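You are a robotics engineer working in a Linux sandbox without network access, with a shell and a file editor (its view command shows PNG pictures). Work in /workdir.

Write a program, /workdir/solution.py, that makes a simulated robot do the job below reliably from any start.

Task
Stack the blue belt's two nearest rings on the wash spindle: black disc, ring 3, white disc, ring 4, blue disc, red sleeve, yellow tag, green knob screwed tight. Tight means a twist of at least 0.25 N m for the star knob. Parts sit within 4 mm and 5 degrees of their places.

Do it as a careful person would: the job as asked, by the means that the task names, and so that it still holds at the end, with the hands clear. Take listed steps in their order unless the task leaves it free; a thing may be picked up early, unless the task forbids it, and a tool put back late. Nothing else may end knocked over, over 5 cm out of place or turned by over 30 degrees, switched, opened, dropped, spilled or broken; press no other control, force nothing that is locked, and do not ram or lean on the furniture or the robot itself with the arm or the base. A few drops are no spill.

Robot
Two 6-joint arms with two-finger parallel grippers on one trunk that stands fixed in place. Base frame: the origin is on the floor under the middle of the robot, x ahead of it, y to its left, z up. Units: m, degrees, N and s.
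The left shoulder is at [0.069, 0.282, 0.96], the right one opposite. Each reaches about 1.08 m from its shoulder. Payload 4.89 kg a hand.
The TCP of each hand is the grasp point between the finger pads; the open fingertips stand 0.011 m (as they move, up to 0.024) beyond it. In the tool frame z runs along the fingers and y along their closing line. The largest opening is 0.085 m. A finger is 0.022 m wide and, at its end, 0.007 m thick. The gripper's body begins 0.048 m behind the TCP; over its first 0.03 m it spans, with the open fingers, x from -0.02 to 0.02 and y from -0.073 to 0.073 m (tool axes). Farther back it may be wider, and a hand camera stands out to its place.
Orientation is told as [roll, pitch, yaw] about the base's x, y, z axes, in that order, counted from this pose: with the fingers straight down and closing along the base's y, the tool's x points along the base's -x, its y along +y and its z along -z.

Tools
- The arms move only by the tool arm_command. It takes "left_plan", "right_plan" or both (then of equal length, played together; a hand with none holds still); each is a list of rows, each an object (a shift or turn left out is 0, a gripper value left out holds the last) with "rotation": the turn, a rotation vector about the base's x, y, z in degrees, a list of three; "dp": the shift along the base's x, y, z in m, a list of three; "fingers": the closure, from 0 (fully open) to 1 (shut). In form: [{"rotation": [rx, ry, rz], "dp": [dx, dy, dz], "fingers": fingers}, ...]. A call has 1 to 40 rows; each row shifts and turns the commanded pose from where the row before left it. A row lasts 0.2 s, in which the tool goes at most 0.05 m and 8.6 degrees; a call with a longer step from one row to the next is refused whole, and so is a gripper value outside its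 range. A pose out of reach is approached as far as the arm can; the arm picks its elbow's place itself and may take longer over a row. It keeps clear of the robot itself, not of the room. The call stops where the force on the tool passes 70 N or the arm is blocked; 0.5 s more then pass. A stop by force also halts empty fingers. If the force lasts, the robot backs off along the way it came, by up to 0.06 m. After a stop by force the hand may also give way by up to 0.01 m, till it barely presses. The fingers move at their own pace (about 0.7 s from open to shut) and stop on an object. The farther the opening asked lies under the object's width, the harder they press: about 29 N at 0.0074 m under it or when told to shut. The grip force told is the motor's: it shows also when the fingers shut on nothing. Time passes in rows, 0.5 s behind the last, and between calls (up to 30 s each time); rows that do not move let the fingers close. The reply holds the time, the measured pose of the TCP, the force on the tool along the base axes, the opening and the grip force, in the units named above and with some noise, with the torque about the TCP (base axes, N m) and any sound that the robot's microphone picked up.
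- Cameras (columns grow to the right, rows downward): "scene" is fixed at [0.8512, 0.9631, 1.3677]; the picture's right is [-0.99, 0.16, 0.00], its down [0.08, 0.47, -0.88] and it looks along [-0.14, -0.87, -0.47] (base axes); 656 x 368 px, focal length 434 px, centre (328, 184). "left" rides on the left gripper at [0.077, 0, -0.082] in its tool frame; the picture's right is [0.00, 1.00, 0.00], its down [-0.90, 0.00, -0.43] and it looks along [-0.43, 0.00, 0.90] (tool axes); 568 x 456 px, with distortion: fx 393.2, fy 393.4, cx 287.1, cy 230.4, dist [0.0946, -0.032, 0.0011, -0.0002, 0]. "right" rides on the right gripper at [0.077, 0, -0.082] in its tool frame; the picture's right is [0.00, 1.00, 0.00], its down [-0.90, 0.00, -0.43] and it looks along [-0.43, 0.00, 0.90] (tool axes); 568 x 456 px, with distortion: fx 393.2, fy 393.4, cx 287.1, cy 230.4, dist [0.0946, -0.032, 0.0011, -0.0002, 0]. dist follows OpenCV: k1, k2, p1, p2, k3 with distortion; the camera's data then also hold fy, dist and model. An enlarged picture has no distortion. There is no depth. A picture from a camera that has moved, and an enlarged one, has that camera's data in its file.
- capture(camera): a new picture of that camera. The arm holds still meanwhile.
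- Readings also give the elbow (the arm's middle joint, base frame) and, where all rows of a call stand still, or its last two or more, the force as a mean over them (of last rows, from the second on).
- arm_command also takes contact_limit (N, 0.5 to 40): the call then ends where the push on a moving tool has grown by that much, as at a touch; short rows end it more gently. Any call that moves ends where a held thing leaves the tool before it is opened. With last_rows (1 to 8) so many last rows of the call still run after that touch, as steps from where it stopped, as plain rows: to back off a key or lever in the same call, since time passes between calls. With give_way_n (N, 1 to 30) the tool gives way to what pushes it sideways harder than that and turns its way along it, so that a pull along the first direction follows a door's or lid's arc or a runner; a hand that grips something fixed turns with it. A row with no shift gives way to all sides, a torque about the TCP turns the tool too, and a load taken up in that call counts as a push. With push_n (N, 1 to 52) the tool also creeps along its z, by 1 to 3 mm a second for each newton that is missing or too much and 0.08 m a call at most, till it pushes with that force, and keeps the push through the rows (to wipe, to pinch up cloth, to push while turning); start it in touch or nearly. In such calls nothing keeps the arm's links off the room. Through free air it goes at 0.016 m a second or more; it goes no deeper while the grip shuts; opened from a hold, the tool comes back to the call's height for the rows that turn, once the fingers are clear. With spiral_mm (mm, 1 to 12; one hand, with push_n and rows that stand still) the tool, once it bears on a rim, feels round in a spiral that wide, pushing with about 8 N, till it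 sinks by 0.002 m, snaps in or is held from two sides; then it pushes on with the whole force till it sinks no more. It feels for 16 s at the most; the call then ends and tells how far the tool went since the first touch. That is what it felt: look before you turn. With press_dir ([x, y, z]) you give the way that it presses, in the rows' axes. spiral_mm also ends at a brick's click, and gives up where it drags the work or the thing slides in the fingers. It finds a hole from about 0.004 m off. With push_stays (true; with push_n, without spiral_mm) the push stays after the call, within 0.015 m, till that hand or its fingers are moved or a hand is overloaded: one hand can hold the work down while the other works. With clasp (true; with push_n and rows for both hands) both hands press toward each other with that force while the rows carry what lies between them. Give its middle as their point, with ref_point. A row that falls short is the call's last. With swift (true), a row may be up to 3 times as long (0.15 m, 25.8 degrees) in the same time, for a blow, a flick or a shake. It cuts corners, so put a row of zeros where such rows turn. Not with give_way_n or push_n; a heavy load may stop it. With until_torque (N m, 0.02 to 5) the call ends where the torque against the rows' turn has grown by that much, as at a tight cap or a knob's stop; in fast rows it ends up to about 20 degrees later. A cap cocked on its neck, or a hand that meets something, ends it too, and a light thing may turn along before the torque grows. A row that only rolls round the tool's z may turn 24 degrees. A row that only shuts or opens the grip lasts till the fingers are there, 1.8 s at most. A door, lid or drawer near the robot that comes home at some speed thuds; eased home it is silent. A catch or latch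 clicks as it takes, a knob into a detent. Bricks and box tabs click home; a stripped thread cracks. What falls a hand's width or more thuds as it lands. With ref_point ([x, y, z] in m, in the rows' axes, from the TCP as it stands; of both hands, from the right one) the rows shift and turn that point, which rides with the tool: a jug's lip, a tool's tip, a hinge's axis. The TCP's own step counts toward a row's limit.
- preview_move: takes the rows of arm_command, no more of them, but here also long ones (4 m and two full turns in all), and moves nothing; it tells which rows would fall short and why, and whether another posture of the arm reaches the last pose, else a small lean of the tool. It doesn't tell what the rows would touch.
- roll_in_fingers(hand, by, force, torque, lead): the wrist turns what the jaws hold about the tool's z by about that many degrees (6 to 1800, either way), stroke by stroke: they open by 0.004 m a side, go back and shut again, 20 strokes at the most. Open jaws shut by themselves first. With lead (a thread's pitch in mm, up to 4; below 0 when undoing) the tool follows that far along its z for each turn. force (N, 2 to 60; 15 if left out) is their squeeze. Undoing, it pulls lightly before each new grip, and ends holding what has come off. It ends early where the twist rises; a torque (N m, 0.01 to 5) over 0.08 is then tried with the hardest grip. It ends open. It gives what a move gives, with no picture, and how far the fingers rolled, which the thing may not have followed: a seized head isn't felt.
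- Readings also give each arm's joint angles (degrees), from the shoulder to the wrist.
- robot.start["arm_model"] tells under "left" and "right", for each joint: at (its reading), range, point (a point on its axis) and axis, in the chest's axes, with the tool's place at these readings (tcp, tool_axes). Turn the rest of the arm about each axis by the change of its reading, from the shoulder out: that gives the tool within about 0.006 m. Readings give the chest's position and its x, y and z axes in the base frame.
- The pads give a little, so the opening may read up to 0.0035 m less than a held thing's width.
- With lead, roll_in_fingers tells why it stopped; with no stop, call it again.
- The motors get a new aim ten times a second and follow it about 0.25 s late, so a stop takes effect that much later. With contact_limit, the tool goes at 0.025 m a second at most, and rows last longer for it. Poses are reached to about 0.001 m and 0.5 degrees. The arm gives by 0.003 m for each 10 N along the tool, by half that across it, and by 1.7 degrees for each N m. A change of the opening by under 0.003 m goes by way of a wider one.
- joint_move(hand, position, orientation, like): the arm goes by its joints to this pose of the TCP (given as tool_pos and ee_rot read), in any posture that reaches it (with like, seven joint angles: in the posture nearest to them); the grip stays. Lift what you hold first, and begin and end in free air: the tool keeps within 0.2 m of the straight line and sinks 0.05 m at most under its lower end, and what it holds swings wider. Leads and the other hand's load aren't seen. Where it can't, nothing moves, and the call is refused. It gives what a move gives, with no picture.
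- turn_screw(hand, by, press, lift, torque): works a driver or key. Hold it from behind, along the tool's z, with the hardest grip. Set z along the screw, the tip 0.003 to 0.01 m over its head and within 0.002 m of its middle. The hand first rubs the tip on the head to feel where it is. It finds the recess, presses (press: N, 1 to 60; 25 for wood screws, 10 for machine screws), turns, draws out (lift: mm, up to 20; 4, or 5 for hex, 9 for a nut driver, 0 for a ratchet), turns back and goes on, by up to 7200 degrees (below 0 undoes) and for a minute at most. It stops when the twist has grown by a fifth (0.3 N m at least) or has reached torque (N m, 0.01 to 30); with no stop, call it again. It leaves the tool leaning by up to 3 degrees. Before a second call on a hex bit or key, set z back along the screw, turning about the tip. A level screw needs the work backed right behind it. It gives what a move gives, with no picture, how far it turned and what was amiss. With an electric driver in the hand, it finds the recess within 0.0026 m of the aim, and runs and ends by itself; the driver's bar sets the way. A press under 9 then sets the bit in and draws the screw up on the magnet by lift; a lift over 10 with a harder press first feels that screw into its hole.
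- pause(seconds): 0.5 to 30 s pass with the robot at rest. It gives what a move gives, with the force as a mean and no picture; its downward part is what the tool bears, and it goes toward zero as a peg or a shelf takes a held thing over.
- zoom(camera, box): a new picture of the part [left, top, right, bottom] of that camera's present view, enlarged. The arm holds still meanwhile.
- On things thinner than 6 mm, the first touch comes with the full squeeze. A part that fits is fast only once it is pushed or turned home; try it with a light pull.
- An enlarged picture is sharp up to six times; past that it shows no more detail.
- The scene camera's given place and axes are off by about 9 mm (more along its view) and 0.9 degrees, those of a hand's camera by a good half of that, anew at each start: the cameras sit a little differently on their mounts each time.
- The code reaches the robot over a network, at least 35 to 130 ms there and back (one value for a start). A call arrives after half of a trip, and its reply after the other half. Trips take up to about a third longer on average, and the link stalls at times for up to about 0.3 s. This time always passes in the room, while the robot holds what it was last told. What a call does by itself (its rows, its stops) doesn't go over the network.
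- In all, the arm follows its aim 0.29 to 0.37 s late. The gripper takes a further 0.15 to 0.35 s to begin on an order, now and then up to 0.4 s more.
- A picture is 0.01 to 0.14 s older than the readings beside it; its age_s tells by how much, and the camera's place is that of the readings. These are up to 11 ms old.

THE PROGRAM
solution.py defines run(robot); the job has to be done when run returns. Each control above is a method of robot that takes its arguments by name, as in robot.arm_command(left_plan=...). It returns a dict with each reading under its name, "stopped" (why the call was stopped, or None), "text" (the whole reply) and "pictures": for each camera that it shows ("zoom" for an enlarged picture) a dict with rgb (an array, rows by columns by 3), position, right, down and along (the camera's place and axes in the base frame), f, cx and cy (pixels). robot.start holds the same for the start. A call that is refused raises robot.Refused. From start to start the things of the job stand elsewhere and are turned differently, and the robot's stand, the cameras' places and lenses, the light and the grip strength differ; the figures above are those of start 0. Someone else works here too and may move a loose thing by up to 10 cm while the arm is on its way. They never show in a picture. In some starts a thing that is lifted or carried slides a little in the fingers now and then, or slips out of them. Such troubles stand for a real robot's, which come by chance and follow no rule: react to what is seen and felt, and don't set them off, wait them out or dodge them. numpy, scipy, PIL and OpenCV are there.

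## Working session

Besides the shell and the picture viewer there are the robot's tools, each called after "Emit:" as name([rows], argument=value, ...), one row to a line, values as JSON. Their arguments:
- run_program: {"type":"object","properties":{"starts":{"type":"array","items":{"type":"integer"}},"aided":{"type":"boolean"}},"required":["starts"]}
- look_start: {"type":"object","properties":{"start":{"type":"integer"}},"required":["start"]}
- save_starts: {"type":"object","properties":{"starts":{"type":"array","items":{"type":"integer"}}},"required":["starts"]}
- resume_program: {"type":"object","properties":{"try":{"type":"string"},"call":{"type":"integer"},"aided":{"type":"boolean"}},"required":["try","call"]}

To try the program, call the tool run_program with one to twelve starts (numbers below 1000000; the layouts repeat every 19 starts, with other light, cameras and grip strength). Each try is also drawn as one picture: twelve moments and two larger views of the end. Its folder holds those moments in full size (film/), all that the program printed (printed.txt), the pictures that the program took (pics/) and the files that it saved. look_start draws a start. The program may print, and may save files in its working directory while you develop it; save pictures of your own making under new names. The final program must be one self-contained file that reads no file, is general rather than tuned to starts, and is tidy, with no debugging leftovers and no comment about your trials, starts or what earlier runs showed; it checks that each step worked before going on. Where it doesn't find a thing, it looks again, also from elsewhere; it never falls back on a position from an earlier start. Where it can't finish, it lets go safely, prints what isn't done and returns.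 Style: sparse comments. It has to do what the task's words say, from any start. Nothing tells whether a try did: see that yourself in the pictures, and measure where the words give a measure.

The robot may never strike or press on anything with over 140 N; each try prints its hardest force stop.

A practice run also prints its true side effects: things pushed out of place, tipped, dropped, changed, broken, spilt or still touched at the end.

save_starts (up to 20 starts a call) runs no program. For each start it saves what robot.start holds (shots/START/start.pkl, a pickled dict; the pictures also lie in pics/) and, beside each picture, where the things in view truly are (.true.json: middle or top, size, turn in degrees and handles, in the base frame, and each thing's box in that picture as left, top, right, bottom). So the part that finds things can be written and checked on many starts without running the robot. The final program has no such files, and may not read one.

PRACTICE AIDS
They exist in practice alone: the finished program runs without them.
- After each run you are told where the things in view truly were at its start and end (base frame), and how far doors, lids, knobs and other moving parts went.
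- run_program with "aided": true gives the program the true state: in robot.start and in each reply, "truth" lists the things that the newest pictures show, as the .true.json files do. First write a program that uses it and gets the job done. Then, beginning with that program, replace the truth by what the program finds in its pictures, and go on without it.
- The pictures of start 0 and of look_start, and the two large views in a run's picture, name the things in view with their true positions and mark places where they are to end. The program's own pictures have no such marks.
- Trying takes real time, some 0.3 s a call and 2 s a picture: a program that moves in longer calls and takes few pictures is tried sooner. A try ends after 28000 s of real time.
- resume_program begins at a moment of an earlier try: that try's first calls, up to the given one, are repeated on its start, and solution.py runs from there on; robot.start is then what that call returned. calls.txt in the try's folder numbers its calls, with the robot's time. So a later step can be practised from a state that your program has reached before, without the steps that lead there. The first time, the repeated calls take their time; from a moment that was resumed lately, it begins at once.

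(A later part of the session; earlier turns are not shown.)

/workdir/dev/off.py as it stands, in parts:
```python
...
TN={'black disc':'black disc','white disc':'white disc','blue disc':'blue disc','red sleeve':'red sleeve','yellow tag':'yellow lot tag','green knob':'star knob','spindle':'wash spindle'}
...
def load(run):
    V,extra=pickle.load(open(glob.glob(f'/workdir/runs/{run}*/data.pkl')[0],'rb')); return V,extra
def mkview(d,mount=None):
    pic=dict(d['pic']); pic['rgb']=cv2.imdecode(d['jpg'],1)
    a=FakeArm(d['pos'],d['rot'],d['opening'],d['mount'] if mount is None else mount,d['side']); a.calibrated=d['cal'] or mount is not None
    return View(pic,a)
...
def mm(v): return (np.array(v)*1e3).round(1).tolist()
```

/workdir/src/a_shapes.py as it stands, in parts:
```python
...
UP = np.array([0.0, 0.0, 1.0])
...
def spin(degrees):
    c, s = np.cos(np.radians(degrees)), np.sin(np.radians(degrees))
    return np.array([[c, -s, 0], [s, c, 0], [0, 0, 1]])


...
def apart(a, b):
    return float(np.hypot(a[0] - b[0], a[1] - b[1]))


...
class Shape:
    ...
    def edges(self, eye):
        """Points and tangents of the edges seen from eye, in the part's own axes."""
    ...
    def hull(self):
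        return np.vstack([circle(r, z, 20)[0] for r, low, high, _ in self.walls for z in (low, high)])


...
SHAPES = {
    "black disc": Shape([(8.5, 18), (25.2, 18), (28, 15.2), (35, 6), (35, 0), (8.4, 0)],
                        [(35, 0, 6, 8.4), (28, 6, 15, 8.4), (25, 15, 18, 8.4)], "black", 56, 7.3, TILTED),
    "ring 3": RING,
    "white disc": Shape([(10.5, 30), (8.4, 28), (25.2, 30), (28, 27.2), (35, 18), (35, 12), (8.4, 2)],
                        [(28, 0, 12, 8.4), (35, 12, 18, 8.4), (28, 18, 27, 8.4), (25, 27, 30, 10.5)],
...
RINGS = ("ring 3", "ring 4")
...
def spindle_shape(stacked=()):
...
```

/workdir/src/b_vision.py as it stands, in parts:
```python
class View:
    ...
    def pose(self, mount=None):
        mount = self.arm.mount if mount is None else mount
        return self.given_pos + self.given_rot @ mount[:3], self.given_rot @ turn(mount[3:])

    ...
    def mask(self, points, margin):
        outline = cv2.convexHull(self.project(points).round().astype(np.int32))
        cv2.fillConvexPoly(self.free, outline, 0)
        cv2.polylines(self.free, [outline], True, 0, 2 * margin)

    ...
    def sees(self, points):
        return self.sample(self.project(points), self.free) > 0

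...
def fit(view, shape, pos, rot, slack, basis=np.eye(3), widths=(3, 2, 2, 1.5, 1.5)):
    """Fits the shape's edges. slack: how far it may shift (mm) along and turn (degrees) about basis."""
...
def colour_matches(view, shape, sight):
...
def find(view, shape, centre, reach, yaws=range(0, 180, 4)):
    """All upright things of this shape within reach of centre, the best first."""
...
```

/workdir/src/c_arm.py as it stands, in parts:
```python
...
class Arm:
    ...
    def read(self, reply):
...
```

```bash
cd /workdir; cat src/g_job.py; cat dev/build.sh dev/hook.py dev/x2.py dev/off.py
```

```text
TIGHT_TORQUE = 0.4
THREAD_PITCH = 1.5
SPINDLE_TIP = Shape([(4, 149), (5, 147.6), (7.9, 127.5)], [(4.9, 140, 148, 0)])


class Load:
    """A part in the fingers, in the tool's axes."""

    def __init__(self, arm, name, sight):
        self.arm, self.name, self.shape, self.origin = arm, name, SHAPES[name], sight.pos
        self.note(sight)

    def note(self, sight):
        self.pos, self.rot = (sight.pos - self.arm.pos) @ self.arm.rot, self.arm.rot.T @ sight.rot

    @property
    def sight(self):
        return Sight(self.arm.pos + self.arm.rot @ self.pos, self.arm.rot @ self.rot)

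    def pose_for(self, pos, yaw):
        """The tool pose that holds the part upright at pos."""
        tilt = np.degrees(np.arctan2(self.rot[0, 2], -self.rot[2, 2]))
        return Pose(pos - attitude(yaw, tilt) @ self.pos, yaw, tilt)

    def check(self):
        if not self.arm.holds(self.shape):
            raise Retry(f"the {self.name} left the fingers")

    def measure(self, view):
        """Finds how the part sits in the fingers now."""
        self.check()
        known, level = self.sight, self.arm.pose.level
        best = Sight(known.pos, known.rot)
        for sink in (None, 0, 4 * MM, 8 * MM):
            pos = known.pos if sink is None else scan(view, self.shape, known.pos - sink * UP, 0.012)[0][1]
            sight = fit(view, self.shape, pos, known.rot, (5, 2, 4, 0.1, 1, 0), level, (8, 6, 4, 3, 2, 2, 1.5))
            best = max(best, sight, key=lambda s: s.support)
            if best.support > 0.65:
                break
        if best.support < 0.35:
            raise Retry(f"the {self.name} is not seen in the fingers")
        self.note(best)
        view.mask(best.pos + self.shape.hull() @ best.rot.T, 3)
        return best


class Job(Scout):
    def __init__(self, robot):
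        super().__init__(robot)
        self.load, self.tight = None, False

    def stack(self, name):
        for _ in range(8):
            try:
                plan = plan_transfer(self.cell, self.arms, name, self.cell.parts[name].pos)
                if plan is None:
                    self.pass_across(name)
                elif self.take(plan, name):
                    self.set_on_spindle(plan)
                    return
            except Retry as trouble:
                print(f"Trying again: {trouble}.")
                self.recover(name)
        raise GiveUp(f"the {name} could not be set on the spindle")

    def pass_across(self, name):
        """Sets the part down where a hand that also reaches the spindle can take it."""
        cell = self.cell
        for spot in cell.free_spots(name)[:40]:
            plan = plan_transfer(cell, self.arms, name, cell.parts[name].pos, spot)
            if plan and plan_transfer(cell, self.arms, name, spot):
                if self.take(plan, name):
                    self.set_down(spot, plan.set_yaw)
                return
        raise GiveUp(f"no hand can bring the {name} to the spindle")

    def take(self, plan, name):
        """Grips the part. Returns False if things have moved, so that the plan is out of date."""
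        arm, shape, part = plan.arm, SHAPES[name], self.cell.parts[name]
        grasp = grasp_pose(shape, part.pos, plan.take_yaw, plan.tilt)
        self.travel(arm, arm.within_reach(grasp.at_height(self.safe_height)))
        arm.set_fingers(shape.span)
        if self.refresh(arm.look(), part.pos)[1]:
            return False
        for rise, step in ((shape.height - shape.finger_height + 0.015, 5 * MM), (0, 2.5 * MM)):
            if not rise:
                sights = find(arm.look(), shape, part.pos, 0.008)
                if not sights:
                    raise Retry(f"the {name} is not where it was")
                part.pos = sights[0].pos
                grasp = grasp_pose(shape, part.pos, plan.take_yaw, plan.tilt)
                arm.settle(grasp.at_height(arm.pos[2]), MM)
            if arm.feel(grasp.backed(0, rise), step, 6):
                raise Retry(f"the hand touched something on its way to the {name}")
        arm.settle(grasp, 0.8 * MM)
        arm.set_fingers(0)
        self.load = Load(arm, name, part)
        self.load.pos[1] = 0
        self.load.check()
        return True

    def carry(self, goal):
        """Carries the load no higher than it must be."""
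        cell, load, arm = self.cell, self.load, self.load.arm
        start = arm.pose
        for height in np.arange(start.pos[2] + 0.035, self.safe_height + 0.04, 0.015):
            up, over = (arm.within_reach(pose.at_height(height)) for pose in (start, goal))
            way = [up, *arm.path(up, over)]
            balls = np.vstack([np.vstack([arm.balls(pose, load.shape.width), np.c_[
                pose.pos + (load.pos + load.shape.hull() @ load.rot.T) @ pose.rot.T,
                np.zeros(len(load.shape.hull()))]]) for pose in way])
            if cell.clearance(balls, load.name) > 0.015 and (cell.spindle_gap(balls[:, :3]) - balls[:, 3]).min() > 0.04:
                break
        if arm.feel(start.backed(0, 0.025), 5 * MM, 15):
            raise Retry(f"the {load.name} did not come free")
        arm.move(up, over, goal, step=0.03)
        load.check()

    def set_down(self, pos, yaw):
        load, arm = self.load, self.load.arm
        self.carry(load.pose_for(pos + 0.035 * UP, yaw))
        load.measure(arm.look())
        if not arm.feel(load.pose_for(pos + 6 * MM * UP, yaw), 4 * MM, 5):
            arm.feel(load.pose_for(pos - 3 * MM * UP, yaw), 1.5 * MM, 4)
        self.cell.parts[load.name].pos = np.r_[load.sight.pos[:2], pos[2]]
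        self.release()

    def release(self):
        arm = self.load.arm
        arm.set_fingers(self.load.shape.span)
        self.load = None
        self.withdraw(arm)

    def withdraw(self, arm):
        arm.feel(arm.pose.backed(0, 0.03), 4 * MM, 10)
        arm.move(arm.within_reach(arm.pose.at_height(max(arm.pos[2], self.safe_height))))

    def set_on_spindle(self, plan):
        cell, load, arm = self.cell, self.load, self.load.arm
        name = load.name
        staging = staging_pose(load.pose_for(cell.seat(name), plan.set_yaw), name)
        self.carry(staging)
        view = arm.look()
        load.measure(view)
        self.measure_spindle(view)
        above = cell.spindle.pos + (SPINDLE_HEIGHT + 8 * MM) * UP
        hover = load.pose_for(above, plan.set_yaw)
        arm.move(hover.backed(0, 0.012), hover, step=0.025)
        self.aim(arm.look())
        self.lower(plan.set_yaw)
        if name == KNOB:
            self.screw()
        self.release()
        self.confirm(name, arm, staging)

    def measure_spindle(self, view):
        spindle = self.cell.spindle
        sights = find(view, self.shape(SPINDLE), spindle.pos, 0.012, yaws_near(spindle.rot, 6))
        if not sights:
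            raise Retry("the spindle is not where it was")
        spindle.pos, spindle.rot = sights[0].pos, sights[0].rot

    def aim(self, view):
        self.load.measure(view)

    def lower(self, yaw):
        """Lowers the load along the shaft until it bears on its seat, shifting it a little where it catches."""
        cell, load, arm = self.cell, self.load, self.load.arm
        seat = SPINDLE_HEIGHT - 4 * MM if load.name == KNOB else SEATS[load.name]
        offsets = [np.zeros(3)] * 2 + [spin(137 * i) @ [0.45 * MM * (i + 1) ** 0.6, 0, 0] for i in range(12)]
        for offset in offsets:
            height = load.sight.pos[2] - cell.bench
            arm.settle(load.pose_for(cell.spindle.pos + offset + height * UP, yaw))
            for level, step in ((max(SHOULDER_HEIGHT - 6 * MM, seat + 6 * MM), 2 * MM), (seat + 6 * MM, 4 * MM),
                                (seat - 6 * MM, 1.5 * MM)):
                height = load.sight.pos[2] - cell.bench
                touched = height > level + MM and arm.feel(arm.pose.backed(0, level - height), step, 5)
                if touched:
                    break
            load.check()
            if not touched:
                raise Retry(f"the {load.name} met no seat")
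            if load.sight.pos[2] - cell.bench < seat + 2 * MM:
                return
            arm.move(arm.pose.backed(0, 4 * MM), step=2 * MM)
        raise Retry(f"the {load.name} would not go down the spindle")

    def screw(self):
        arm = self.load.arm
        for _ in range(8):
            reply = arm.read(self.robot.roll_in_fingers(hand=arm.side, by=1800, force=15, torque=TIGHT_TORQUE,
                                                        lead=THREAD_PITCH))
            if "twist" in reply["text"]:
                self.tight = True
                return

    def confirm(self, name, arm, staging):
        cell = self.cell
        self.travel(arm, staging.backed(0, 0.02))
        view = arm.look()
        sight = fit(view, SHAPES[name], cell.seat(name), np.eye(3), (2, 2, 5, 0, 0, 0), widths=(6, 4, 3, 2, 1.5))
        if sight.support < 0.4 or abs(sight.pos[2] - cell.seat(name)[2]) > 3 * MM:
            raise GiveUp(f"the {name} is not seen in its place")
        del cell.parts[name]
        cell.stacked += (name,)

    def recover(self, name):
        load = self.load
        if load and load.arm.holds(load.shape):
            if apart(load.sight.pos, self.cell.spindle.pos) < 0.03:
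                load.arm.feel(load.arm.pose.at_height(self.safe_height - 0.02), 4 * MM, 15)
            self.set_down(load.origin, load.arm.pose.yaw)
        self.load = None
        for arm in self.arms:
            if arm.pos[2] < self.safe_height - 0.01:
                self.withdraw(arm)
            arm.set_fingers(FULL_OPENING)
        self.locate(SPINDLE)
        self.locate(name)

    def park(self):
        for arm in sorted(self.arms, key=lambda arm: arm.pos[2]):
            self.fly(arm, arm.rest)


def run(robot):
    job = Job(robot)
    try:
        job.survey()
        for name in SHAPES:
            job.stack(name)
    except (GiveUp, Retry) as trouble:
        print(f"Stopped: {trouble}.")
    job.park()
    print("Stacked:", job.cell.stacked, job.tight)
#!/bin/bash
# build.sh [extra dev files...]
cd /workdir; python3 - "$@" <<'P'
import glob,sys
s='\n\n'.join(open(f).read() for f in sorted(glob.glob('src/[a-y]_*.py')))
for f in sys.argv[1:]: s+=open(f).read()
compile(s,'solution.py','exec'); open('solution.py','w').write(s)
P


# ---- dev hook
import pickle, time as _time
TN={'black disc':'black disc','white disc':'white disc','blue disc':'blue disc','red sleeve':'red sleeve','yellow tag':'yellow lot tag','green knob':'star knob','spindle':'wash spindle','ring 3':'steel ring','ring 4':'steel ring'}
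class DEV: truth=[]; views=[]; t=0; calls=0; tag=''; verbose=True
def log(*a): print('[%d %.0f]'%(DEV.calls,DEV.t),*a)
def mm(v): return (np.array(v)*1e3).round(1).tolist()
def terr(name,pos,rot=np.eye(3)):
    h=.149 if name=='spindle' else SHAPES[name].height
    c=pos+rot[:,2]*h/2
    xs=[x for x in DEV.truth if x['name']==TN[name]]
    if not xs: return 'n/a'
    x=min(xs,key=lambda x:np.linalg.norm(c-x['centre'])); return 'err %s tilt %s'%(mm(c-x['centre']),x.get('tilt'))
class Spy:
    def __init__(s,r): s._r=r; s.start=r.start; s.Refused=r.Refused; DEV.truth=r.start.get('truth',[])
    def __getattr__(s,k):
        f=getattr(s._r,k)
        def g(**kw):
            r=f(**kw); DEV.calls+=1; DEV.t=r.get('time',DEV.t)
            if r.get('truth') and k in('capture',): DEV.truth=r['truth']
            ex=[x[:160] for x in r['text'].split('\n') if x.startswith(('sound','heard','microphone')) or 'thud' in x or 'out of reach' in x or 'click' in x]
            if r.get('stopped') and 'as much as was asked' not in r['stopped'] or ex: log('  !',k,r.get('stopped'),ex)
            return r
        return g
_vi=View.__init__
def _view_init(s,pic,arm):
    _vi(s,pic,arm); DEV.views.append(dict(call=DEV.calls,tag=DEV.tag,side=arm.side,pic={k:v for k,v in pic.items() if k!='rgb'},jpg=cv2.imencode('.png',pic['rgb'])[1],pos=arm.pos,rot=arm.rot,opening=arm.opening,mount=arm.mount.copy(),cal=arm.calibrated,truth=DEV.truth))
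View.__init__=_view_init
_cal=calibrate
def calibrate(arm,sightings,*a):
    places,e=_cal(arm,sightings,*a); log('cal',arm.side,len(sightings),'res %.2f'%e,mm(arm.mount),'bench %.4f'%list(places.values())[0][2]); return places,e
def dump(extra=None): pickle.dump((DEV.views,extra),open('data.pkl','wb'))

def wrap(cls,name,before=None,after=None):
    f=getattr(cls,name)
    def g(s,*a,**k):
        if before: before(s,*a,**k)
        r=f(s,*a,**k)
        if after: after(s,r,*a,**k)
        return r
    setattr(cls,name,g)
def tag(t): DEV.tag=t
wrap(Job,'take',lambda s,p,n:(tag('take '+n),log('TAKE',n,p.arm.side,p.tilt,p.take_yaw,p.set_yaw)),lambda s,r,p,n:log('  took',r,terr(n,s.cell.parts[n].pos),p.arm.opening,p.arm.force.tolist()))
wrap(Job,'set_on_spindle',lambda s,p:tag('stage '+s.load.name))
wrap(Job,'set_down',lambda s,p,y:(tag('down '+s.load.name),log('SET DOWN',p.round(3))))
wrap(Job,'confirm',lambda s,n,*a:tag('confirm '+n))
wrap(Job,'recover',lambda s,n:tag('recover '+n))
wrap(Job,'measure_spindle',None,lambda s,r,v:(log('  spindle',mm(s.cell.spindle.pos),terr('spindle',s.cell.spindle.pos)),tag('hover '+s.load.name)))
wrap(Load,'measure',lambda s,v:setattr(s,'_p',s.pos),lambda s,r,v:log('  load sup %.2f'%r.support,'shift',mm((s.pos-s._p)@s.arm.rot.T@s.arm.pose.level),'y %.1f'%(s.pos[1]*1e3),'tilt %.1f'%s.pose_for(np.zeros(3),0).tilt,terr(s.name,r.pos,r.rot)))
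def _feel(s,r,goal,step,force):
    j=DEV.job
    if r and j.load: p=j.load.sight.pos; log('  touch h %.1f'%((p[2]-j.cell.bench)*1e3),'off',mm((p-j.cell.spindle.pos)[:2]),'F',s.force.tolist())
    elif r: log('  touch empty',s.pos,s.force)
wrap(Arm,'feel',None,_feel)
wrap(Job,'__init__',None,lambda s,r,rb:setattr(DEV,'job',s))
wrap(Scout,'in_numbered_order',lambda s,r:tag('digit'),lambda s,r,rs:log('rings',[mm(x.pos) for x in r]))
wrap(Scout,'refresh',None,lambda s,r,*a:r[1] and log('  refresh changed',{n:terr(n,p.pos) for n,p in [('spindle',s.cell.spindle),*s.cell.parts.items()]}))
_run=run
def run(robot):
    try: _run(Spy(robot))
    finally:
        c=DEV.job.cell; dump(dict(belt=c.belt and c.belt.pos,bench=c.bench,spindle=c.spindle and (c.spindle.pos,c.spindle.rot)))
import sys,glob,pickle,json,time
for f in sorted(glob.glob('/workdir/src/[a-y]_*.py')): exec(compile(open(f).read(),f,'exec'))
class FakeArm:
    def __init__(s,pos,rot,opening=.085,mount=None,side=''): s.pos,s.rot,s.opening=pos,rot,opening; s.mount=np.zeros(6) if mount is None else mount; s.calibrated=mount is not None; s.side=side
def rmat(rpy): return Rotation.from_euler('xyz',rpy,degrees=True).as_matrix()@FINGERS_DOWN
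TN={'black disc':'black disc','white disc':'white disc','blue disc':'blue disc','red sleeve':'red sleeve','yellow tag':'yellow lot tag','green knob':'star knob','spindle':'wash spindle'}
def draw(view,shape,s,im=None,sc=2):
    if im is None: im=cv2.resize(view.rgb,None,fx=sc,fy=sc,interpolation=cv2.INTER_CUBIC)
    P,T=shape.edges((view.pose()[0]-s.pos)@s.rot); P=s.pos+P@s.rot.T
    for (u,v),ok in zip(view.project(P),view.sees(P)): cv2.circle(im,(int((u+.5)*sc),int((v+.5)*sc)),1,(255,0,255) if ok else (0,160,255),-1)
    return im
def load(run):
    V,extra=pickle.load(open(glob.glob(f'/workdir/runs/{run}*/data.pkl')[0],'rb')); return V,extra
def mkview(d,mount=None):
    pic=dict(d['pic']); pic['rgb']=cv2.imdecode(d['jpg'],1)
    a=FakeArm(d['pos'],d['rot'],d['opening'],d['mount'] if mount is None else mount,d['side']); a.calibrated=d['cal'] or mount is not None
    return View(pic,a)
def tpos(d,name):
    x=[x for x in d['truth'] if x['name']==TN.get(name,name)]
    return (np.array(x[0]['centre']),x[0]['yaw']) if x else None
def montage(ims,cols,fn,size=(426,342)):
    ims=[cv2.resize(i,size,interpolation=cv2.INTER_AREA) for i in ims]
    while len(ims)%cols: ims.append(ims[0]*0)
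    cv2.imwrite(fn,np.vstack([np.hstack(ims[i:i+cols]) for i in range(0,len(ims),cols)])[...,::-1])
class FR:
    def __init__(s,d): s.start=d
def world(s):
    d=pickle.load(open(f'shots/{s}/start.pkl','rb')); th=json.load(open(f'shots/{s}/pics/000_scene.true.json'))['things']
    arms=[Arm(FR(d),h) for h in('left','right')]; c=Cell()
    g=lambda n:[x for x in th if x['name']==n]
    for n in BENCH_PARTS: c.parts[n]=Sight(np.r_[g(TN[n])[0]['centre'][:2],.8],np.eye(3))
    sp=g('wash spindle')[0]; c.spindle=Sight(np.r_[sp['centre'][:2],.8],spin(sp['yaw']))
    rs=sorted([x['centre'] for x in g('steel ring') if x['centre'][2]>.85]); tr=sorted([x['centre'] for x in g('steel ring') if x['centre'][2]<.85])[0]
    for n,r in zip(RINGS,rs): c.parts[n]=Sight(np.r_[r[:2],.88],np.eye(3))
    c.belt=Sight(np.array([tr[0]-.043,tr[1]-.553,.88]),np.eye(3))
    c.spots=[c.parts[n].pos for n in BENCH_PARTS]+[c.spindle.pos]
    return arms,c
def boxes(view,c,im,sc):
    for x0,x1,y0,y1,top in MACHINERY:
        x1=min(x1,.3); y1=min(y1,.6)
        P=np.vstack([np.linspace(a,b,60) for a,b in zip([(x0,y0,0),(x1,y0,0),(x1,y1,0),(x0,y1,0)],[(x1,y0,0),(x1,y1,0),(x0,y1,0),(x0,y0,0)])])
        P=c.belt.pos+P@c.belt.rot.T; P[:,2]=c.bench+top
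        for u,v in view.project(P): cv2.circle(im,(int((u+.5)*sc),int((v+.5)*sc)),1,(255,0,255),-1)
def mm(v): return (np.array(v)*1e3).round(1).tolist()
```

```bash
cd /workdir; ls runs; ls runs/011_start0 | head -20; cat runs/011_start0/printed.txt | cut -c1-220 | head -150; nproc; free -g
```

```text
002_start0
003_start8
004_start8
005_start8
006_start8
007_start2
008_start1
009_start0
010_start13
010_start18
011_start0
calls.txt
data.pkl
film
film.png
pics
printed.txt
solution.py
[34 78] cal left 35 res 0.08 [1.3, 1.3, 2.3, -7.8, 5.7, -1.8] bench 0.7999
[34 78] cal left 33 res 0.09 [1.1, 1.4, 2.2, -7.3, 6.1, -2.2] bench 0.7999
[51 112] cal right 13 res 0.09 [-1.3, -0.1, -8.0, 4.9, -0.4, -1.5] bench 0.7994
[51 112] cal right 19 res 0.10 [-1.7, -0.4, -8.2, 4.2, 0.2, -0.6] bench 0.7995
[56 122] rings [[938.6, -208.0, 879.5], [1045.7, -210.5, 879.5]]
[56 122] TAKE black disc left 50 125 95
[65 150]   took True err [-0.3, 0.6, -0.4] tilt 0 0.0554 [0.4, -0.7, 3.4]
[68 157]   load sup 0.77 shift [-0.6, -0.2, 0.0] y -0.2 tilt 49.0 err [0.4, 0.7, 0.3] tilt 0
[68 157]   spindle [756.5, -109.5, 799.4] err [0.5, -0.5, -0.1] tilt 0
[70 160]   load sup 0.71 shift [0.3, 0.3, 0.4] y 0.1 tilt 48.9 err [-0.5, 0.7, 0.4] tilt 1
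[75 169]   touch h 125.8 off [0.4, 0.1] F [-0.9, -0.1, 0.6]
[81 182]   touch h 27.1 off [-0.1, 0.8] F [-0.8, 0.5, -1.1]
[87 189]   touch h 29.3 off [0.0, 0.3] F [-2.9, 3.6, -3.8]
[93 198]   touch h 20.8 off [-0.3, 0.4] F [-1.3, 0.2, 0.2]
[98 206] TAKE ring 3 right 45 150 155
[110 234]   took True err [0.5, 0.1, -0.8] tilt 0 0.0801 [0.4, 0.0, 0.5]
[113 241]   load sup 0.96 shift [0.3, -0.1, -0.3] y -0.1 tilt 45.1 err [-0.1, -0.5, -1.7] tilt 0
Trying again: the spindle is not where it was.
[113 241] SET DOWN [ 0.938 -0.208  0.879]
[116 248]   load sup 0.87 shift [-0.1, -0.0, -0.0] y -0.1 tilt 45.1 err [0.8, -0.1, -0.8] tilt 0
[118 253]   touch h 79.3 off [181.9, -97.7] F [-1.3, 0.6, -2.9]
[127 269] TAKE ring 3 right 45 155 155
[136 290]   took True err [0.4, -0.3, -0.8] tilt 0 0.0797 [2.7, -0.1, 2.4]
[139 298]   load sup 0.96 shift [-0.0, -0.3, -0.2] y -0.3 tilt 45.1 err [0.5, 0.3, -1.0] tilt 0
[139 298]   spindle [757.4, -109.6, 799.4] err [0.4, 0.4, -0.1] tilt 0
[141 300]   load sup 0.96 shift [-0.0, 0.1, -0.0] y -0.1 tilt 45.1 err [0.8, 0.2, -0.4] tilt 0
[145 314]   touch h 25.5 off [-0.6, 0.9] F [-0.1, -0.6, -2.1]
[150 322] TAKE white disc right 45 -45 -60
[162 350]   took True err [0.1, 0.0, -0.5] tilt 0 0.0552 [0.0, -0.4, 0.5]
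[165 358]   load sup 0.86 shift [0.4, 0.3, -0.2] y 0.3 tilt 44.5 err [-0.1, -0.1, -0.0] tilt 0
[165 358]   spindle [757.0, -110.0, 799.4] err [0.0, -0.0, -0.1] tilt 0
[167 361]   load sup 0.82 shift [0.3, 0.3, -0.3] y 0.6 tilt 44.6 err [0.9, 0.0, 0.1] tilt 1
[171 369]   touch h 124.4 off [0.1, 0.6] F [0.0, -0.1, -1.0]
[175 376]   touch h 108.8 off [0.2, 0.1] F [0.8, -0.2, -0.1]
[180 386]   touch h 40.2 off [0.6, -0.7] F [-0.5, 0.2, 0.8]
[185 394] TAKE ring 4 right 45 -135 -130
[193 411]   took True err [0.3, -0.4, -0.7] tilt 0 0.0801 [0.4, 0.5, 1.4]
[196 418]   load sup 0.93 shift [-0.4, 0.1, -0.2] y 0.1 tilt 45.0 err [0.0, 0.3, -0.7] tilt 0
[196 418]   spindle [757.1, -110.1, 799.4] err [0.1, -0.1, -0.1] tilt 0
[198 421]   load sup 0.95 shift [0.1, 0.2, -0.2] y 0.2 tilt 44.9 err [0.2, -0.1, -1.2] tilt 0
[202 433]   touch h 57.4 off [0.4, -0.1] F [-0.5, 0.5, -2.4]
[207 440] TAKE blue disc right 45 -115 -135
Trying again: the blue disc is not where it was.
[218 465]   refresh changed {'spindle': 'err [0.1, -0.1, -0.1] tilt 0', 'red sleeve': 'err [0.3, 0.1, -0.5] tilt 0', 'yellow tag': 'err [0.1, -0.1, -0.5] tilt 0', 'green knob': 'err [-0.2, 0.8, -0.5] tilt 0', 'blue disc'
[221 476] TAKE blue disc left 45 90 75
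[229 497]   took True err [-0.5, 0.7, -0.8] tilt 0 0.0399 [-0.6, 0.3, 0.4]
[231 502]   ! arm_command stopped in row 11 (left hand): the held thing left the tool; the commanded pose is now the measured one ['heard: thud']
Trying again: stopped in row 11 (left hand): the held thing left the tool; the commanded pose is now the measured one.
[238 518]   refresh changed {'spindle': 'err [0.1, -0.1, -0.1] tilt 0', 'red sleeve': 'err [0.3, 0.1, -0.5] tilt 0', 'yellow tag': 'err [0.1, -0.1, -0.5] tilt 0', 'green knob': 'err [-0.2, 0.8, -0.5] tilt 0', 'blue disc'
[241 528] TAKE blue disc left 45 80 65
Trying again: the blue disc is not where it was.
[256 569] TAKE blue disc left 45 80 65
[265 590]   took True err [-0.5, 0.5, -0.7] tilt 0 0.0384 [0.0, -0.8, 0.2]
[268 597]   load sup 0.85 shift [-0.1, 0.4, -0.3] y 0.4 tilt 44.0 err [0.2, 0.2, -1.1] tilt 0
[268 597]   spindle [756.7, -109.9, 799.4] err [-0.3, 0.1, -0.1] tilt 0
[270 599]   load sup 0.83 shift [0.0, 0.0, -0.0] y 0.4 tilt 43.7 err [0.4, 0.5, -0.6] tilt 1
[273 607]   touch h 112.8 off [0.2, -0.2] F [0.3, 1.3, -2.4]
[275 610]   touch h 98.0 off [-0.3, 0.6] F [0.5, 2.8, -3.6]
[278 614]   touch h 97.8 off [0.2, 0.4] F [-2.7, 0.9, -0.6]
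[281 619]   touch h 94.0 off [0.2, 0.6] F [0.2, 1.8, -6.8]
[287 626]   touch h 99.3 off [0.5, 0.3] F [-0.2, 1.9, -2.2]
[292 633]   touch h 96.3 off [0.4, 0.5] F [-3.1, 1.7, -3.4]
[298 641]   touch h 98.2 off [-0.4, 0.7] F [2.1, 0.2, -2.2]
[304 649]   touch h 101.2 off [0.4, 0.5] F [-1.2, 1.2, -1.9]
[310 657]   touch h 97.5 off [0.0, 1.2] F [-1.0, -2.6, -2.3]
[316 664]   touch h 99.5 off [-0.1, 0.5] F [0.8, 0.7, -2.2]
[322 672]   touch h 102.2 off [0.9, 0.4] F [-5.3, 2.2, -3.4]
[328 680]   touch h 94.1 off [-0.3, 1.1] F [1.5, -0.2, -2.8]
[334 688]   touch h 96.9 off [0.2, 0.2] F [-1.9, 2.6, -0.3]
[340 696]   touch h 89.4 off [0.4, 1.5] F [-1.0, -3.6, -1.7]
Trying again: the blue disc would not go down the spindle.
[342 700] SET DOWN [0.727 0.092 0.8  ]
[345 707]   load sup 0.79 shift [-0.9, -0.1, -0.3] y 0.4 tilt 42.1 err [-0.3, 1.1, -1.2] tilt 1
[347 712]   touch h -0.2 off [-31.0, 201.8] F [0.4, -0.9, 2.1]
[358 741] TAKE blue disc left 45 95 80
[367 763]   took True err [-0.2, 1.0, -0.7] tilt 0 0.0393 [-0.2, -0.4, -0.6]
[370 769]   load sup 0.84 shift [-0.4, 0.2, -0.9] y 0.1 tilt 43.8 err [-0.5, 0.9, -0.8] tilt 0
[370 769]   spindle [756.9, -110.2, 799.5] err [-0.1, -0.2, -0.0] tilt 0
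[372 771]   load sup 0.82 shift [0.2, 0.3, 0.1] y 0.4 tilt 43.5 err [0.3, 0.4, -1.0] tilt 1
[379 786]   touch h 72.9 off [0.0, 0.5] F [0.0, 0.9, -1.3]
[384 793] TAKE red sleeve left 45 -120 -145
[393 817]   took True err [0.2, 0.1, -0.5] tilt 0 0.0269 [1.0, 0.6, 1.0]
[396 826]   load sup 0.81 shift [-0.2, -0.2, -0.3] y -0.2 tilt 44.3 err [-0.2, -0.0, -0.5] tilt 0
[396 826]   spindle [757.5, -109.8, 799.3] err [0.5, 0.2, -0.2] tilt 0
[398 829]   load sup 0.83 shift [0.0, -0.1, -0.2] y -0.3 tilt 44.2 err [-0.5, -0.1, -0.4] tilt 1
[405 842]   touch h 104.1 off [0.0, -0.4] F [0.2, 0.0, 2.1]
[410 849] TAKE yellow tag left 45 125 75
[421 877]   took True err [0.1, 0.2, -0.4] tilt 0 0.0479 [-0.2, -0.7, -0.4]
[424 887]   load sup 0.75 shift [-0.1, 0.3, 0.2] y 0.3 tilt 44.9 err [-0.6, 0.2, -0.1] tilt 1
[424 887]   spindle [757.1, -110.2, 799.4] err [0.1, -0.2, -0.1] tilt 0
[426 889]   load sup 0.87 shift [0.1, 0.0, 0.1] y 0.4 tilt 45.0 err [-0.5, 0.6, -0.3] tilt 0
[428 895]   touch h 124.6 off [-0.4, 0.8] F [0.3, 0.4, 1.1]
[433 903] TAKE green knob left 0 150 115
[443 926]   took True err [-0.6, 1.0, -0.4] tilt 0 0.0397 [-0.8, 0.2, -0.5]
[446 935]   load sup 0.70 shift [0.9, 0.1, -0.3] y 0.1 tilt 0.6 err [-1.0, 1.4, -0.4] tilt 0
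Trying again: the spindle is not where it was.
[446 935] SET DOWN [0.787 0.358 0.8  ]
[449 945]   load sup 0.87 shift [0.1, -0.3, 0.0] y -0.2 tilt 0.8 err [-0.4, 0.8, -0.8] tilt 1
[451 950]   touch h -0.1 off [30.9, 467.4] F [0.3, 0.3, 1.0]
[462 976] TAKE green knob left 0 150 115
[471 1000]   took True err [-0.2, 0.3, -0.4] tilt 0 0.0396 [-0.3, -0.1, 0.0]
[474 1010]   load sup 0.70 shift [1.0, -0.1, -0.1] y -0.1 tilt 0.5 err [-0.7, 0.5, -0.3] tilt 0
Trying again: the spindle is not where it was.
[474 1010] SET DOWN [0.788 0.356 0.8  ]
[477 1020]   load sup 0.88 shift [0.1, -0.4, -0.1] y -0.4 tilt 0.7 err [-0.7, 0.7, -0.6] tilt 1
[479 1024]   touch h -0.1 off [29.8, 465.8] F [0.5, -0.5, 0.6]
[490 1051] TAKE green knob left 0 -145 -180
[499 1075]   took True err [-0.2, -0.3, -0.3] tilt 0 0.0397 [-0.5, 0.1, -0.9]
[502 1085]   load sup 0.85 shift [0.5, -0.1, -0.2] y -0.1 tilt 0.3 err [-0.9, 0.3, -0.3] tilt 1
[502 1085]   spindle [756.4, -109.8, 799.3] err [-0.6, 0.2, -0.2] tilt 0
[504 1087]   load sup 0.87 shift [-0.2, 0.2, 0.1] y 0.0 tilt 0.5 err [-0.8, -0.2, -0.5] tilt 1
[510 1096]   touch h 142.9 off [-0.4, -0.3] F [-0.5, -0.2, 1.0]
[513 1280]   ! roll_in_fingers the twist at the wrist rose to the torque asked for []
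Stacked: ('black disc', 'ring 3', 'white disc', 'ring 4', 'blue disc', 'red sleeve', 'yellow tag', 'green knob') True
2
               total        used        free      shared  buff/cache   available
Mem:               3           0           3           0           0           3
Swap:              0           0           0
```

```bash
cd /workdir; cat dev/t3.py dev/t10.py; ls shots; ls runs/011_start0/film
```

```text
exec(open('/workdir/dev/off.py').read())
if __name__=='__main__':
  for s in (2,3,7,10,17,18):
    arms,c=world(s); out=[]; t=time.time()
    for n in SHAPES:
        p=plan_transfer(c,arms,n,c.parts[n].pos)
        if p is None: out.append(n[:5]+' NONE')
        else:
            a=grasp_pose(SHAPES[n],c.parts[n].pos,p.take_yaw,p.tilt); b=grasp_pose(SHAPES[n],c.seat(n),p.set_yaw,p.tilt)
            ga=c.clearance(p.arm.balls(a,SHAPES[n].span),n,'belt' if n in RINGS else 'bench'); gb=c.clearance(p.arm.balls(b,SHAPES[n].span),n,'spindle')
            out.append('%s%d %d>%d g%d/%d'%(p.arm.side[0].upper(),p.tilt,p.arm.posture(a)[0],p.arm.posture(b)[0],ga*1e3,gb*1e3))
        del c.parts[n]; c.stacked+=(n,)
    print(s,' | '.join(out),round(time.time()-t,1))
exec(open('/workdir/dev/off.py').read())
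arms,c=world(18); c.belt.pos=np.array([.7658,-.3105,.88])
for n in ('black disc','ring 3','white disc'):
  sh=SHAPES[n]
  for place,pos in (('spindle',c.seat(n)),('belt',c.parts[n].pos)):
    if place=='belt' and n!='ring 3': continue
    for a in arms:
      for tilt in (35,40,45,50,55):
        best=[]
        for yaw in range(-180,180,5):
            p=grasp_pose(sh,pos,yaw,tilt)
            if a.reaches(p):
                B=a.balls(p,sh.span); g=c.clearance(B,n,place); i=np.argmin([c.clearance(b[None],n,place) for b in B]) if g>-.01 else 0
                best.append((round(g*1e3,1),yaw,round(a.posture(p)[0]),i,mm((B[i,:3]-p.pos)@p.rot),mm(B[i,:3]-c.belt.pos)))
        if best and max(best)[0]>-10: print(n,place,a.side,tilt,*max(best))
  del c.parts[n]; c.stacked+=(n,)
0
1
10
11
12
13
14
15
16
17
18
2
3
4
5
6
7
8
9
00_0s.png
01_44s.png
02_86s.png
03_152s.png
04_217s.png
05_302s.png
06_421s.png
07_584s.png
08_765s.png
09_951s.png
10_1164s.png
11_1299s.png
```

View /workdir/runs/011_start0/film.png

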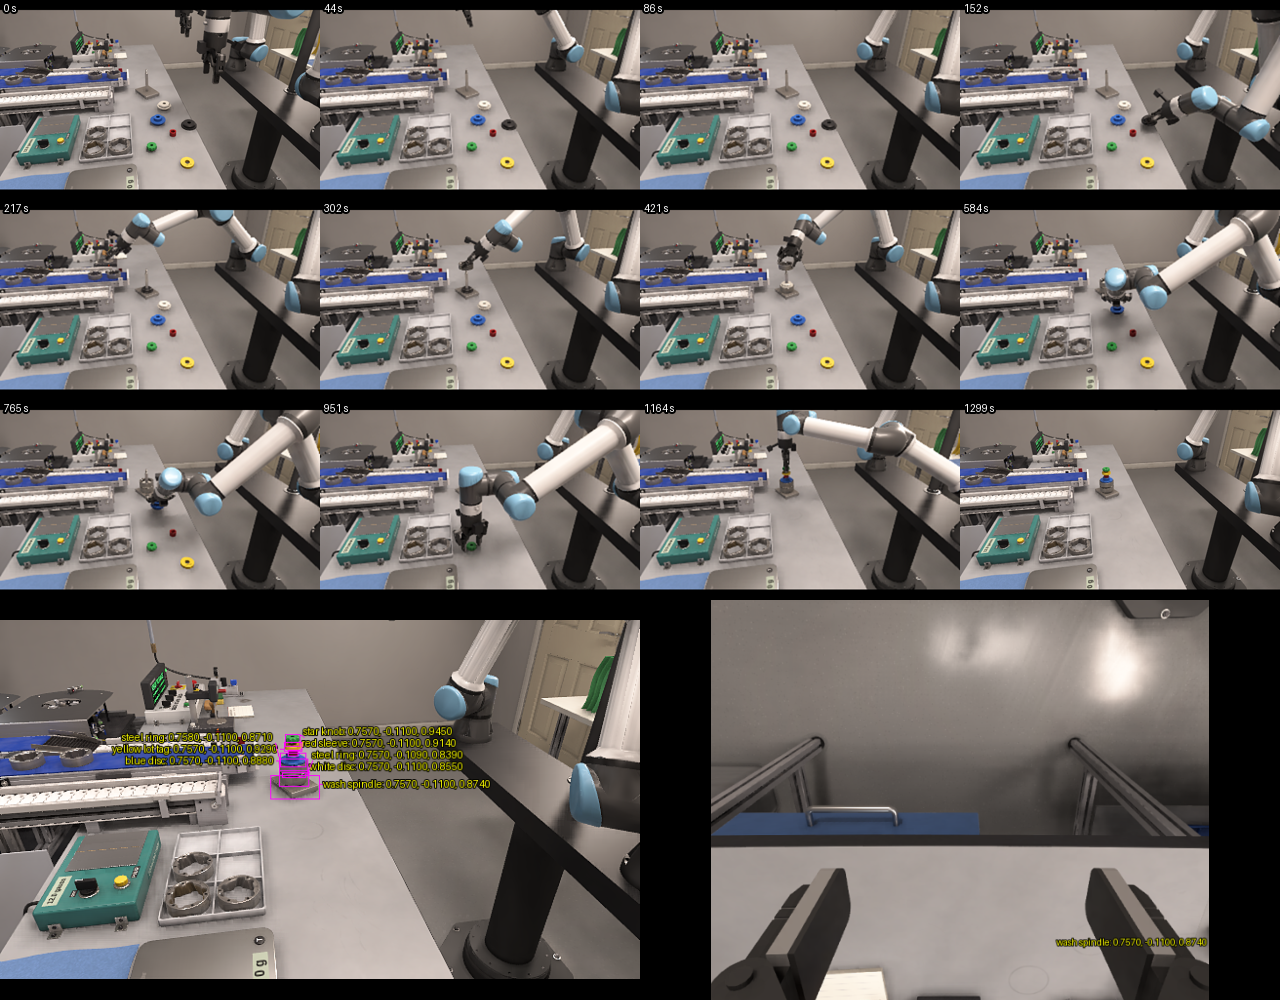

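```bash
cd /workdir; cat > dev/t11.py <<'E'
exec(open('/workdir/dev/off.py').read())
V,ex=load('011')
H=lambda n:SHAPES[n].height
rng=np.random.default_rng(0)
for i,d in enumerate(V):
    if d['tag'].startswith('take'):
        n=d['tag'][5:]; v=mkview(d); sh=SHAPES[n]
        xs=[np.array(x['centre']) for x in d['truth'] if x['name']==TN.get(n,'steel ring')]
        if not xs: continue
        c=min(xs,key=lambda c:apart(c,d['pos'])); p=c-UP*H(n)/2; p[2]=ex['bench']+(.08 if n in RINGS else 0)
        out=[]
        for z in (0.3,1.5):
            s=fit(v,sh,p+[.0007,-.0007,0],np.eye(3),(5,5,z,0,0,0),widths=(5,3,2,2,1.5,1.5)); out.append('%.2f %s'%(s.support,mm(s.pos-p)))
        fp=max(fit(v,sh,p+spin(a)@[r,0,0],np.eye(3),(5,5,1.5,0,0,0),widths=(5,3,2,2,1.5,1.5)).support for a in range(0,360,60) for r in (.02,.05))
        f=find(v,sh,p,.008)
        print(d['call'],n,'h%.0f'%((d['pos'][2]-p[2])*1e3),out,colour_matches(v,sh,s),'find',['%.2f'%x.support for x in f],'false %.2f'%fp)
E
python3 dev/t11.py
```

```text
60 black disc h205 ['0.81 [-0.2, 0.4, 0.1]', '0.83 [-0.2, 0.4, 0.9]'] True find ['0.82'] false 0.12
62 black disc h56 ['0.75 [-0.3, 0.6, 0.1]', '0.75 [-0.3, 0.6, 0.6]'] True find ['0.75'] false 0.11
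102 ring 3 h124 ['0.93 [0.7, 0.2, -0.2]', '0.94 [0.6, 0.1, -0.6]'] True find ['0.92'] false 0.19
104 ring 3 h59 ['0.87 [0.5, 0.1, -0.3]', '0.87 [0.5, 0.1, -0.5]'] True find ['0.87'] false 0.22
130 ring 3 h123 ['0.94 [0.4, -0.4, -0.2]', '0.94 [0.3, -0.4, -0.6]'] True find ['0.94'] false 0.24
132 ring 3 h58 ['0.83 [0.4, -0.3, -0.1]', '0.83 [0.4, -0.3, -0.2]'] True find ['0.83'] false 0.18
153 white disc h203 ['0.86 [0.3, -0.3, -0.0]', '0.85 [0.3, -0.3, -0.1]'] True find ['0.85'] false 0.17
155 white disc h66 ['0.84 [0.1, 0.0, -0.0]', '0.84 [0.1, 0.0, -0.0]'] True find ['0.83'] false 0.15
188 ring 4 h127 ['0.94 [0.6, -0.5, -0.1]', '0.96 [0.6, -0.5, -0.2]'] True find ['0.94'] false 0.27
190 ring 4 h57 ['0.84 [0.3, -0.4, -0.2]', '0.86 [0.3, -0.4, -0.3]'] True find ['0.84'] false 0.20
210 blue disc h203 ['0.81 [-0.3, 0.1, -0.0]', '0.83 [-0.3, 0.1, -0.2]'] True find ['0.82'] false 0.14
212 blue disc h68 ['0.00 [0.7, -0.7, 0.0]', '0.00 [0.7, -0.7, 0.0]'] False find [] false 0.00
224 blue disc h203 ['0.83 [-0.8, 0.6, 0.0]', '0.81 [-0.8, 0.7, 0.3]'] True find ['0.81'] false 0.12
226 blue disc h72 ['0.66 [-0.5, 0.7, -0.1]', '0.71 [-0.5, 0.7, -0.2]'] True find ['0.68'] false 0.14
244 blue disc h205 ['0.82 [-0.4, 0.3, 0.0]', '0.83 [-0.4, 0.3, 0.3]'] True find ['0.82'] false 0.16
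246 blue disc h72 ['0.69 [-0.2, 0.5, -0.1]', '0.72 [-0.2, 0.6, -0.2]'] True find ['0.71'] false 0.15
259 blue disc h204 ['0.82 [-0.4, 0.4, 0.0]', '0.81 [-0.4, 0.4, 0.2]'] True find ['0.82'] false 0.11
261 blue disc h69 ['0.74 [-0.4, 0.5, -0.0]', '0.74 [-0.4, 0.5, -0.3]'] True find ['0.74'] false 0.18
361 blue disc h206 ['0.79 [-0.0, 0.6, 0.0]', '0.80 [-0.0, 0.6, 0.4]'] True find ['0.81'] false 0.10
363 blue disc h68 ['0.76 [-0.2, 1.0, -0.1]', '0.74 [-0.1, 1.0, -0.3]'] True find ['0.75'] false 0.11
387 red sleeve h206 ['0.88 [0.6, 0.0, 0.0]', '0.88 [0.6, 0.0, 0.1]'] True find ['0.89'] false 0.14
389 red sleeve h60 ['0.77 [0.2, 0.1, 0.0]', '0.78 [0.2, 0.1, 0.2]'] True find ['0.77'] false 0.14
413 yellow tag h205 ['0.96 [0.2, -0.1, 0.0]', '0.96 [0.2, -0.1, 0.3]'] True find ['0.96'] false 0.21
415 yellow tag h48 ['0.84 [0.1, 0.2, 0.1]', '0.84 [0.1, 0.2, 0.5]'] True find ['0.83'] false 0.11
436 green knob h202 ['0.87 [-0.2, 0.7, 0.0]', '0.88 [-0.2, 0.7, 0.1]'] True find ['0.88'] false 0.19
438 green knob h63 ['0.86 [-0.6, 1.0, 0.1]', '0.86 [-0.4, 1.0, 0.5]'] True find ['0.86'] false 0.18
465 green knob h204 ['0.89 [-0.0, 0.5, 0.0]', '0.90 [0.0, 0.5, 0.3]'] True find ['0.89'] false 0.15
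467 green knob h60 ['0.85 [-0.2, 0.3, 0.1]', '0.87 [-0.1, 0.3, 0.3]'] True find ['0.85'] false 0.14
493 green knob h201 ['0.88 [-0.1, -0.0, 0.0]', '0.86 [-0.0, 0.0, 0.3]'] True find ['0.87'] false 0.18
495 green knob h61 ['0.87 [-0.2, -0.4, 0.1]', '0.86 [-0.0, -0.2, 0.5]'] True find ['0.86'] false 0.14
```

```bash
cd /workdir; cat > dev/t12.py <<'E'
exec(open('/workdir/dev/off.py').read())
V,ex=load('011')
names=list(SHAPES)
P,R=ex['spindle']
for i,d in enumerate(V):
    if d['tag'].startswith(('stage','hover','confirm')):
        k,n=d['tag'].split(' ',1); v=mkview(d); sh=spindle_shape(tuple(names[:names.index(n)+(k=='confirm')]))
        if k!='confirm':
            xs=[np.array(x['centre']) for x in d['truth'] if x['name']==TN.get(n,'steel ring')]
            c=min(xs,key=lambda c:np.linalg.norm(c-d['pos'])); v.mask(c-UP*SHAPES[n].height/2+SHAPES[n].hull(),3)
        p=np.array([.757,-.11,ex['bench']])
        out=[]
        for z in (0.3,1.5):
            s=fit(v,sh,p+[.0007,-.0007,0],R,(5,5,z,0,0,3),widths=(5,3,2,2,1.5,1.5)); out.append('%.2f %s'%(s.support,mm(s.pos-p)))
        fp=[round(max(fit(v,sh,p+spin(a)@[r,0,0],R,(5,5,.3,0,0,3),widths=(5,3,2,2,1.5,1.5)).support for a in range(0,360,30)),2) for r in (.008,.02,.05)]
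        pts,_=sh.edges((v.pose()[0]-p)@R); seen=v.sees(p+pts@R.T)
        print(d['call'],d['tag'],'seen %d/%d'%(seen.sum(),len(seen)),out,'false',fp)
E
python3 dev/t12.py
```

```text
68 stage black disc seen 250/304 ['0.80 [-0.5, 0.5, -0.1]', '0.84 [-0.3, -0.6, -1.4]'] false [np.float64(0.34), np.float64(0.24), np.float64(0.24)]
70 hover black disc seen 11/315 ['0.00 [0.7, -0.7, 0.0]', '0.00 [0.7, -0.7, 0.0]'] false [0.0, 0.0, np.float64(0.03)]
98 confirm black disc seen 488/488 ['0.66 [-0.3, 0.1, 0.0]', '0.67 [-0.3, 0.1, 0.0]'] false [np.float64(0.26), np.float64(0.13), np.float64(0.13)]
113 stage ring 3 seen 317/488 ['0.67 [0.0, 0.4, 0.0]', '0.70 [-0.7, 0.7, 1.1]'] false [np.float64(0.24), np.float64(0.23), np.float64(0.11)]
139 stage ring 3 seen 327/488 ['0.63 [0.3, 0.4, 0.0]', '0.69 [-0.5, 0.7, 1.1]'] false [np.float64(0.26), np.float64(0.19), np.float64(0.1)]
141 hover ring 3 seen 0/410 ['0.00 [0.7, -0.7, 0.0]', '0.00 [0.7, -0.7, 0.0]'] false [0.0, 0.0, np.float64(0.0)]
150 confirm ring 3 seen 545/545 ['0.65 [0.0, 0.3, -0.0]', '0.64 [0.0, 0.3, -0.1]'] false [np.float64(0.35), np.float64(0.24), np.float64(0.15)]
165 stage white disc seen 464/556 ['0.64 [0.0, -0.1, -0.0]', '0.64 [-0.2, 0.4, -0.9]'] false [np.float64(0.39), np.float64(0.32), np.float64(0.21)]
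167 hover white disc seen 14/520 ['0.00 [0.7, -0.7, 0.0]', '0.00 [0.7, -0.7, 0.0]'] false [0.0, 0.0, np.float64(0.02)]
185 confirm white disc seen 667/667 ['0.64 [0.4, -0.2, -0.0]', '0.63 [0.2, 0.0, -0.7]'] false [np.float64(0.42), np.float64(0.22), np.float64(0.21)]
196 stage ring 4 seen 438/655 ['0.65 [0.1, -0.1, 0.0]', '0.64 [0.0, -0.2, 0.1]'] false [np.float64(0.28), np.float64(0.2), np.float64(0.11)]
198 hover ring 4 seen 0/582 ['0.00 [0.7, -0.7, 0.0]', '0.00 [0.7, -0.7, 0.0]'] false [0.0, 0.0, 0.0]
207 confirm ring 4 seen 610/610 ['0.69 [0.2, 0.2, -0.1]', '0.71 [0.3, 0.4, -0.4]'] false [np.float64(0.32), np.float64(0.26), np.float64(0.19)]
268 stage blue disc seen 487/603 ['0.66 [-0.2, 0.1, -0.0]', '0.66 [-0.3, -0.1, -0.3]'] false [np.float64(0.34), np.float64(0.24), np.float64(0.22)]
270 hover blue disc seen 3/494 ['0.00 [0.7, -0.7, 0.0]', '0.00 [0.7, -0.7, 0.0]'] false [0.0, 0.0, np.float64(0.03)]
370 stage blue disc seen 463/600 ['0.60 [-0.1, -0.2, 0.0]', '0.61 [-0.0, -0.0, 0.4]'] false [np.float64(0.32), np.float64(0.26), np.float64(0.16)]
372 hover blue disc seen 2/495 ['0.00 [0.7, -0.7, 0.0]', '0.00 [0.7, -0.7, 0.0]'] false [0.0, 0.0, np.float64(0.05)]
384 confirm blue disc seen 654/654 ['0.55 [0.3, -0.2, 0.0]', '0.56 [0.3, -0.1, 0.1]'] false [np.float64(0.3), np.float64(0.21), np.float64(0.14)]
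396 stage red sleeve seen 659/659 ['0.64 [0.5, 0.2, -0.1]', '0.64 [0.7, 0.4, -0.5]'] false [np.float64(0.35), np.float64(0.21), np.float64(0.16)]
398 hover red sleeve seen 91/492 ['0.22 [0.6, -0.8, 0.0]', '0.19 [0.4, -0.3, -0.8]'] false [np.float64(0.12), np.float64(0.08), np.float64(0.06)]
410 confirm red sleeve seen 712/712 ['0.62 [0.7, 0.4, -0.1]', '0.62 [0.9, 0.6, -0.7]'] false [np.float64(0.31), np.float64(0.23), np.float64(0.13)]
424 stage yellow tag seen 659/683 ['0.64 [0.1, 0.0, 0.1]', '0.63 [0.1, 0.2, 0.4]'] false [np.float64(0.27), np.float64(0.2), np.float64(0.18)]
426 hover yellow tag seen 111/539 ['0.34 [0.4, 0.4, 0.0]', '0.35 [0.4, 0.3, 0.4]'] false [np.float64(0.11), np.float64(0.1), np.float64(0.06)]
433 confirm yellow tag seen 629/629 ['0.58 [0.2, 0.0, 0.1]', '0.58 [0.3, 0.1, 0.4]'] false [np.float64(0.32), np.float64(0.24), np.float64(0.13)]
446 stage green knob seen 412/446 ['0.54 [0.2, 0.4, 0.1]', '0.56 [0.2, 0.4, 0.3]'] false [np.float64(0.14), np.float64(0.13), np.float64(0.1)]
474 stage green knob seen 416/451 ['0.53 [0.5, 0.2, 0.1]', '0.56 [0.5, 0.2, 0.5]'] false [np.float64(0.18), np.float64(0.18), np.float64(0.12)]
502 stage green knob seen 454/470 ['0.61 [0.2, 0.1, 0.1]', '0.60 [0.2, 0.1, 0.4]'] false [np.float64(0.19), np.float64(0.15), np.float64(0.12)]
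504 hover green knob seen 463/573 ['0.53 [0.2, 0.1, 0.1]', '0.52 [0.2, 0.1, 0.3]'] false [np.float64(0.28), np.float64(0.19), np.float64(0.18)]
518 confirm green knob seen 493/505 ['0.58 [0.4, 0.4, 0.1]', '0.59 [0.4, 0.4, 0.3]'] false [np.float64(0.2), np.float64(0.18), np.float64(0.14)]
```

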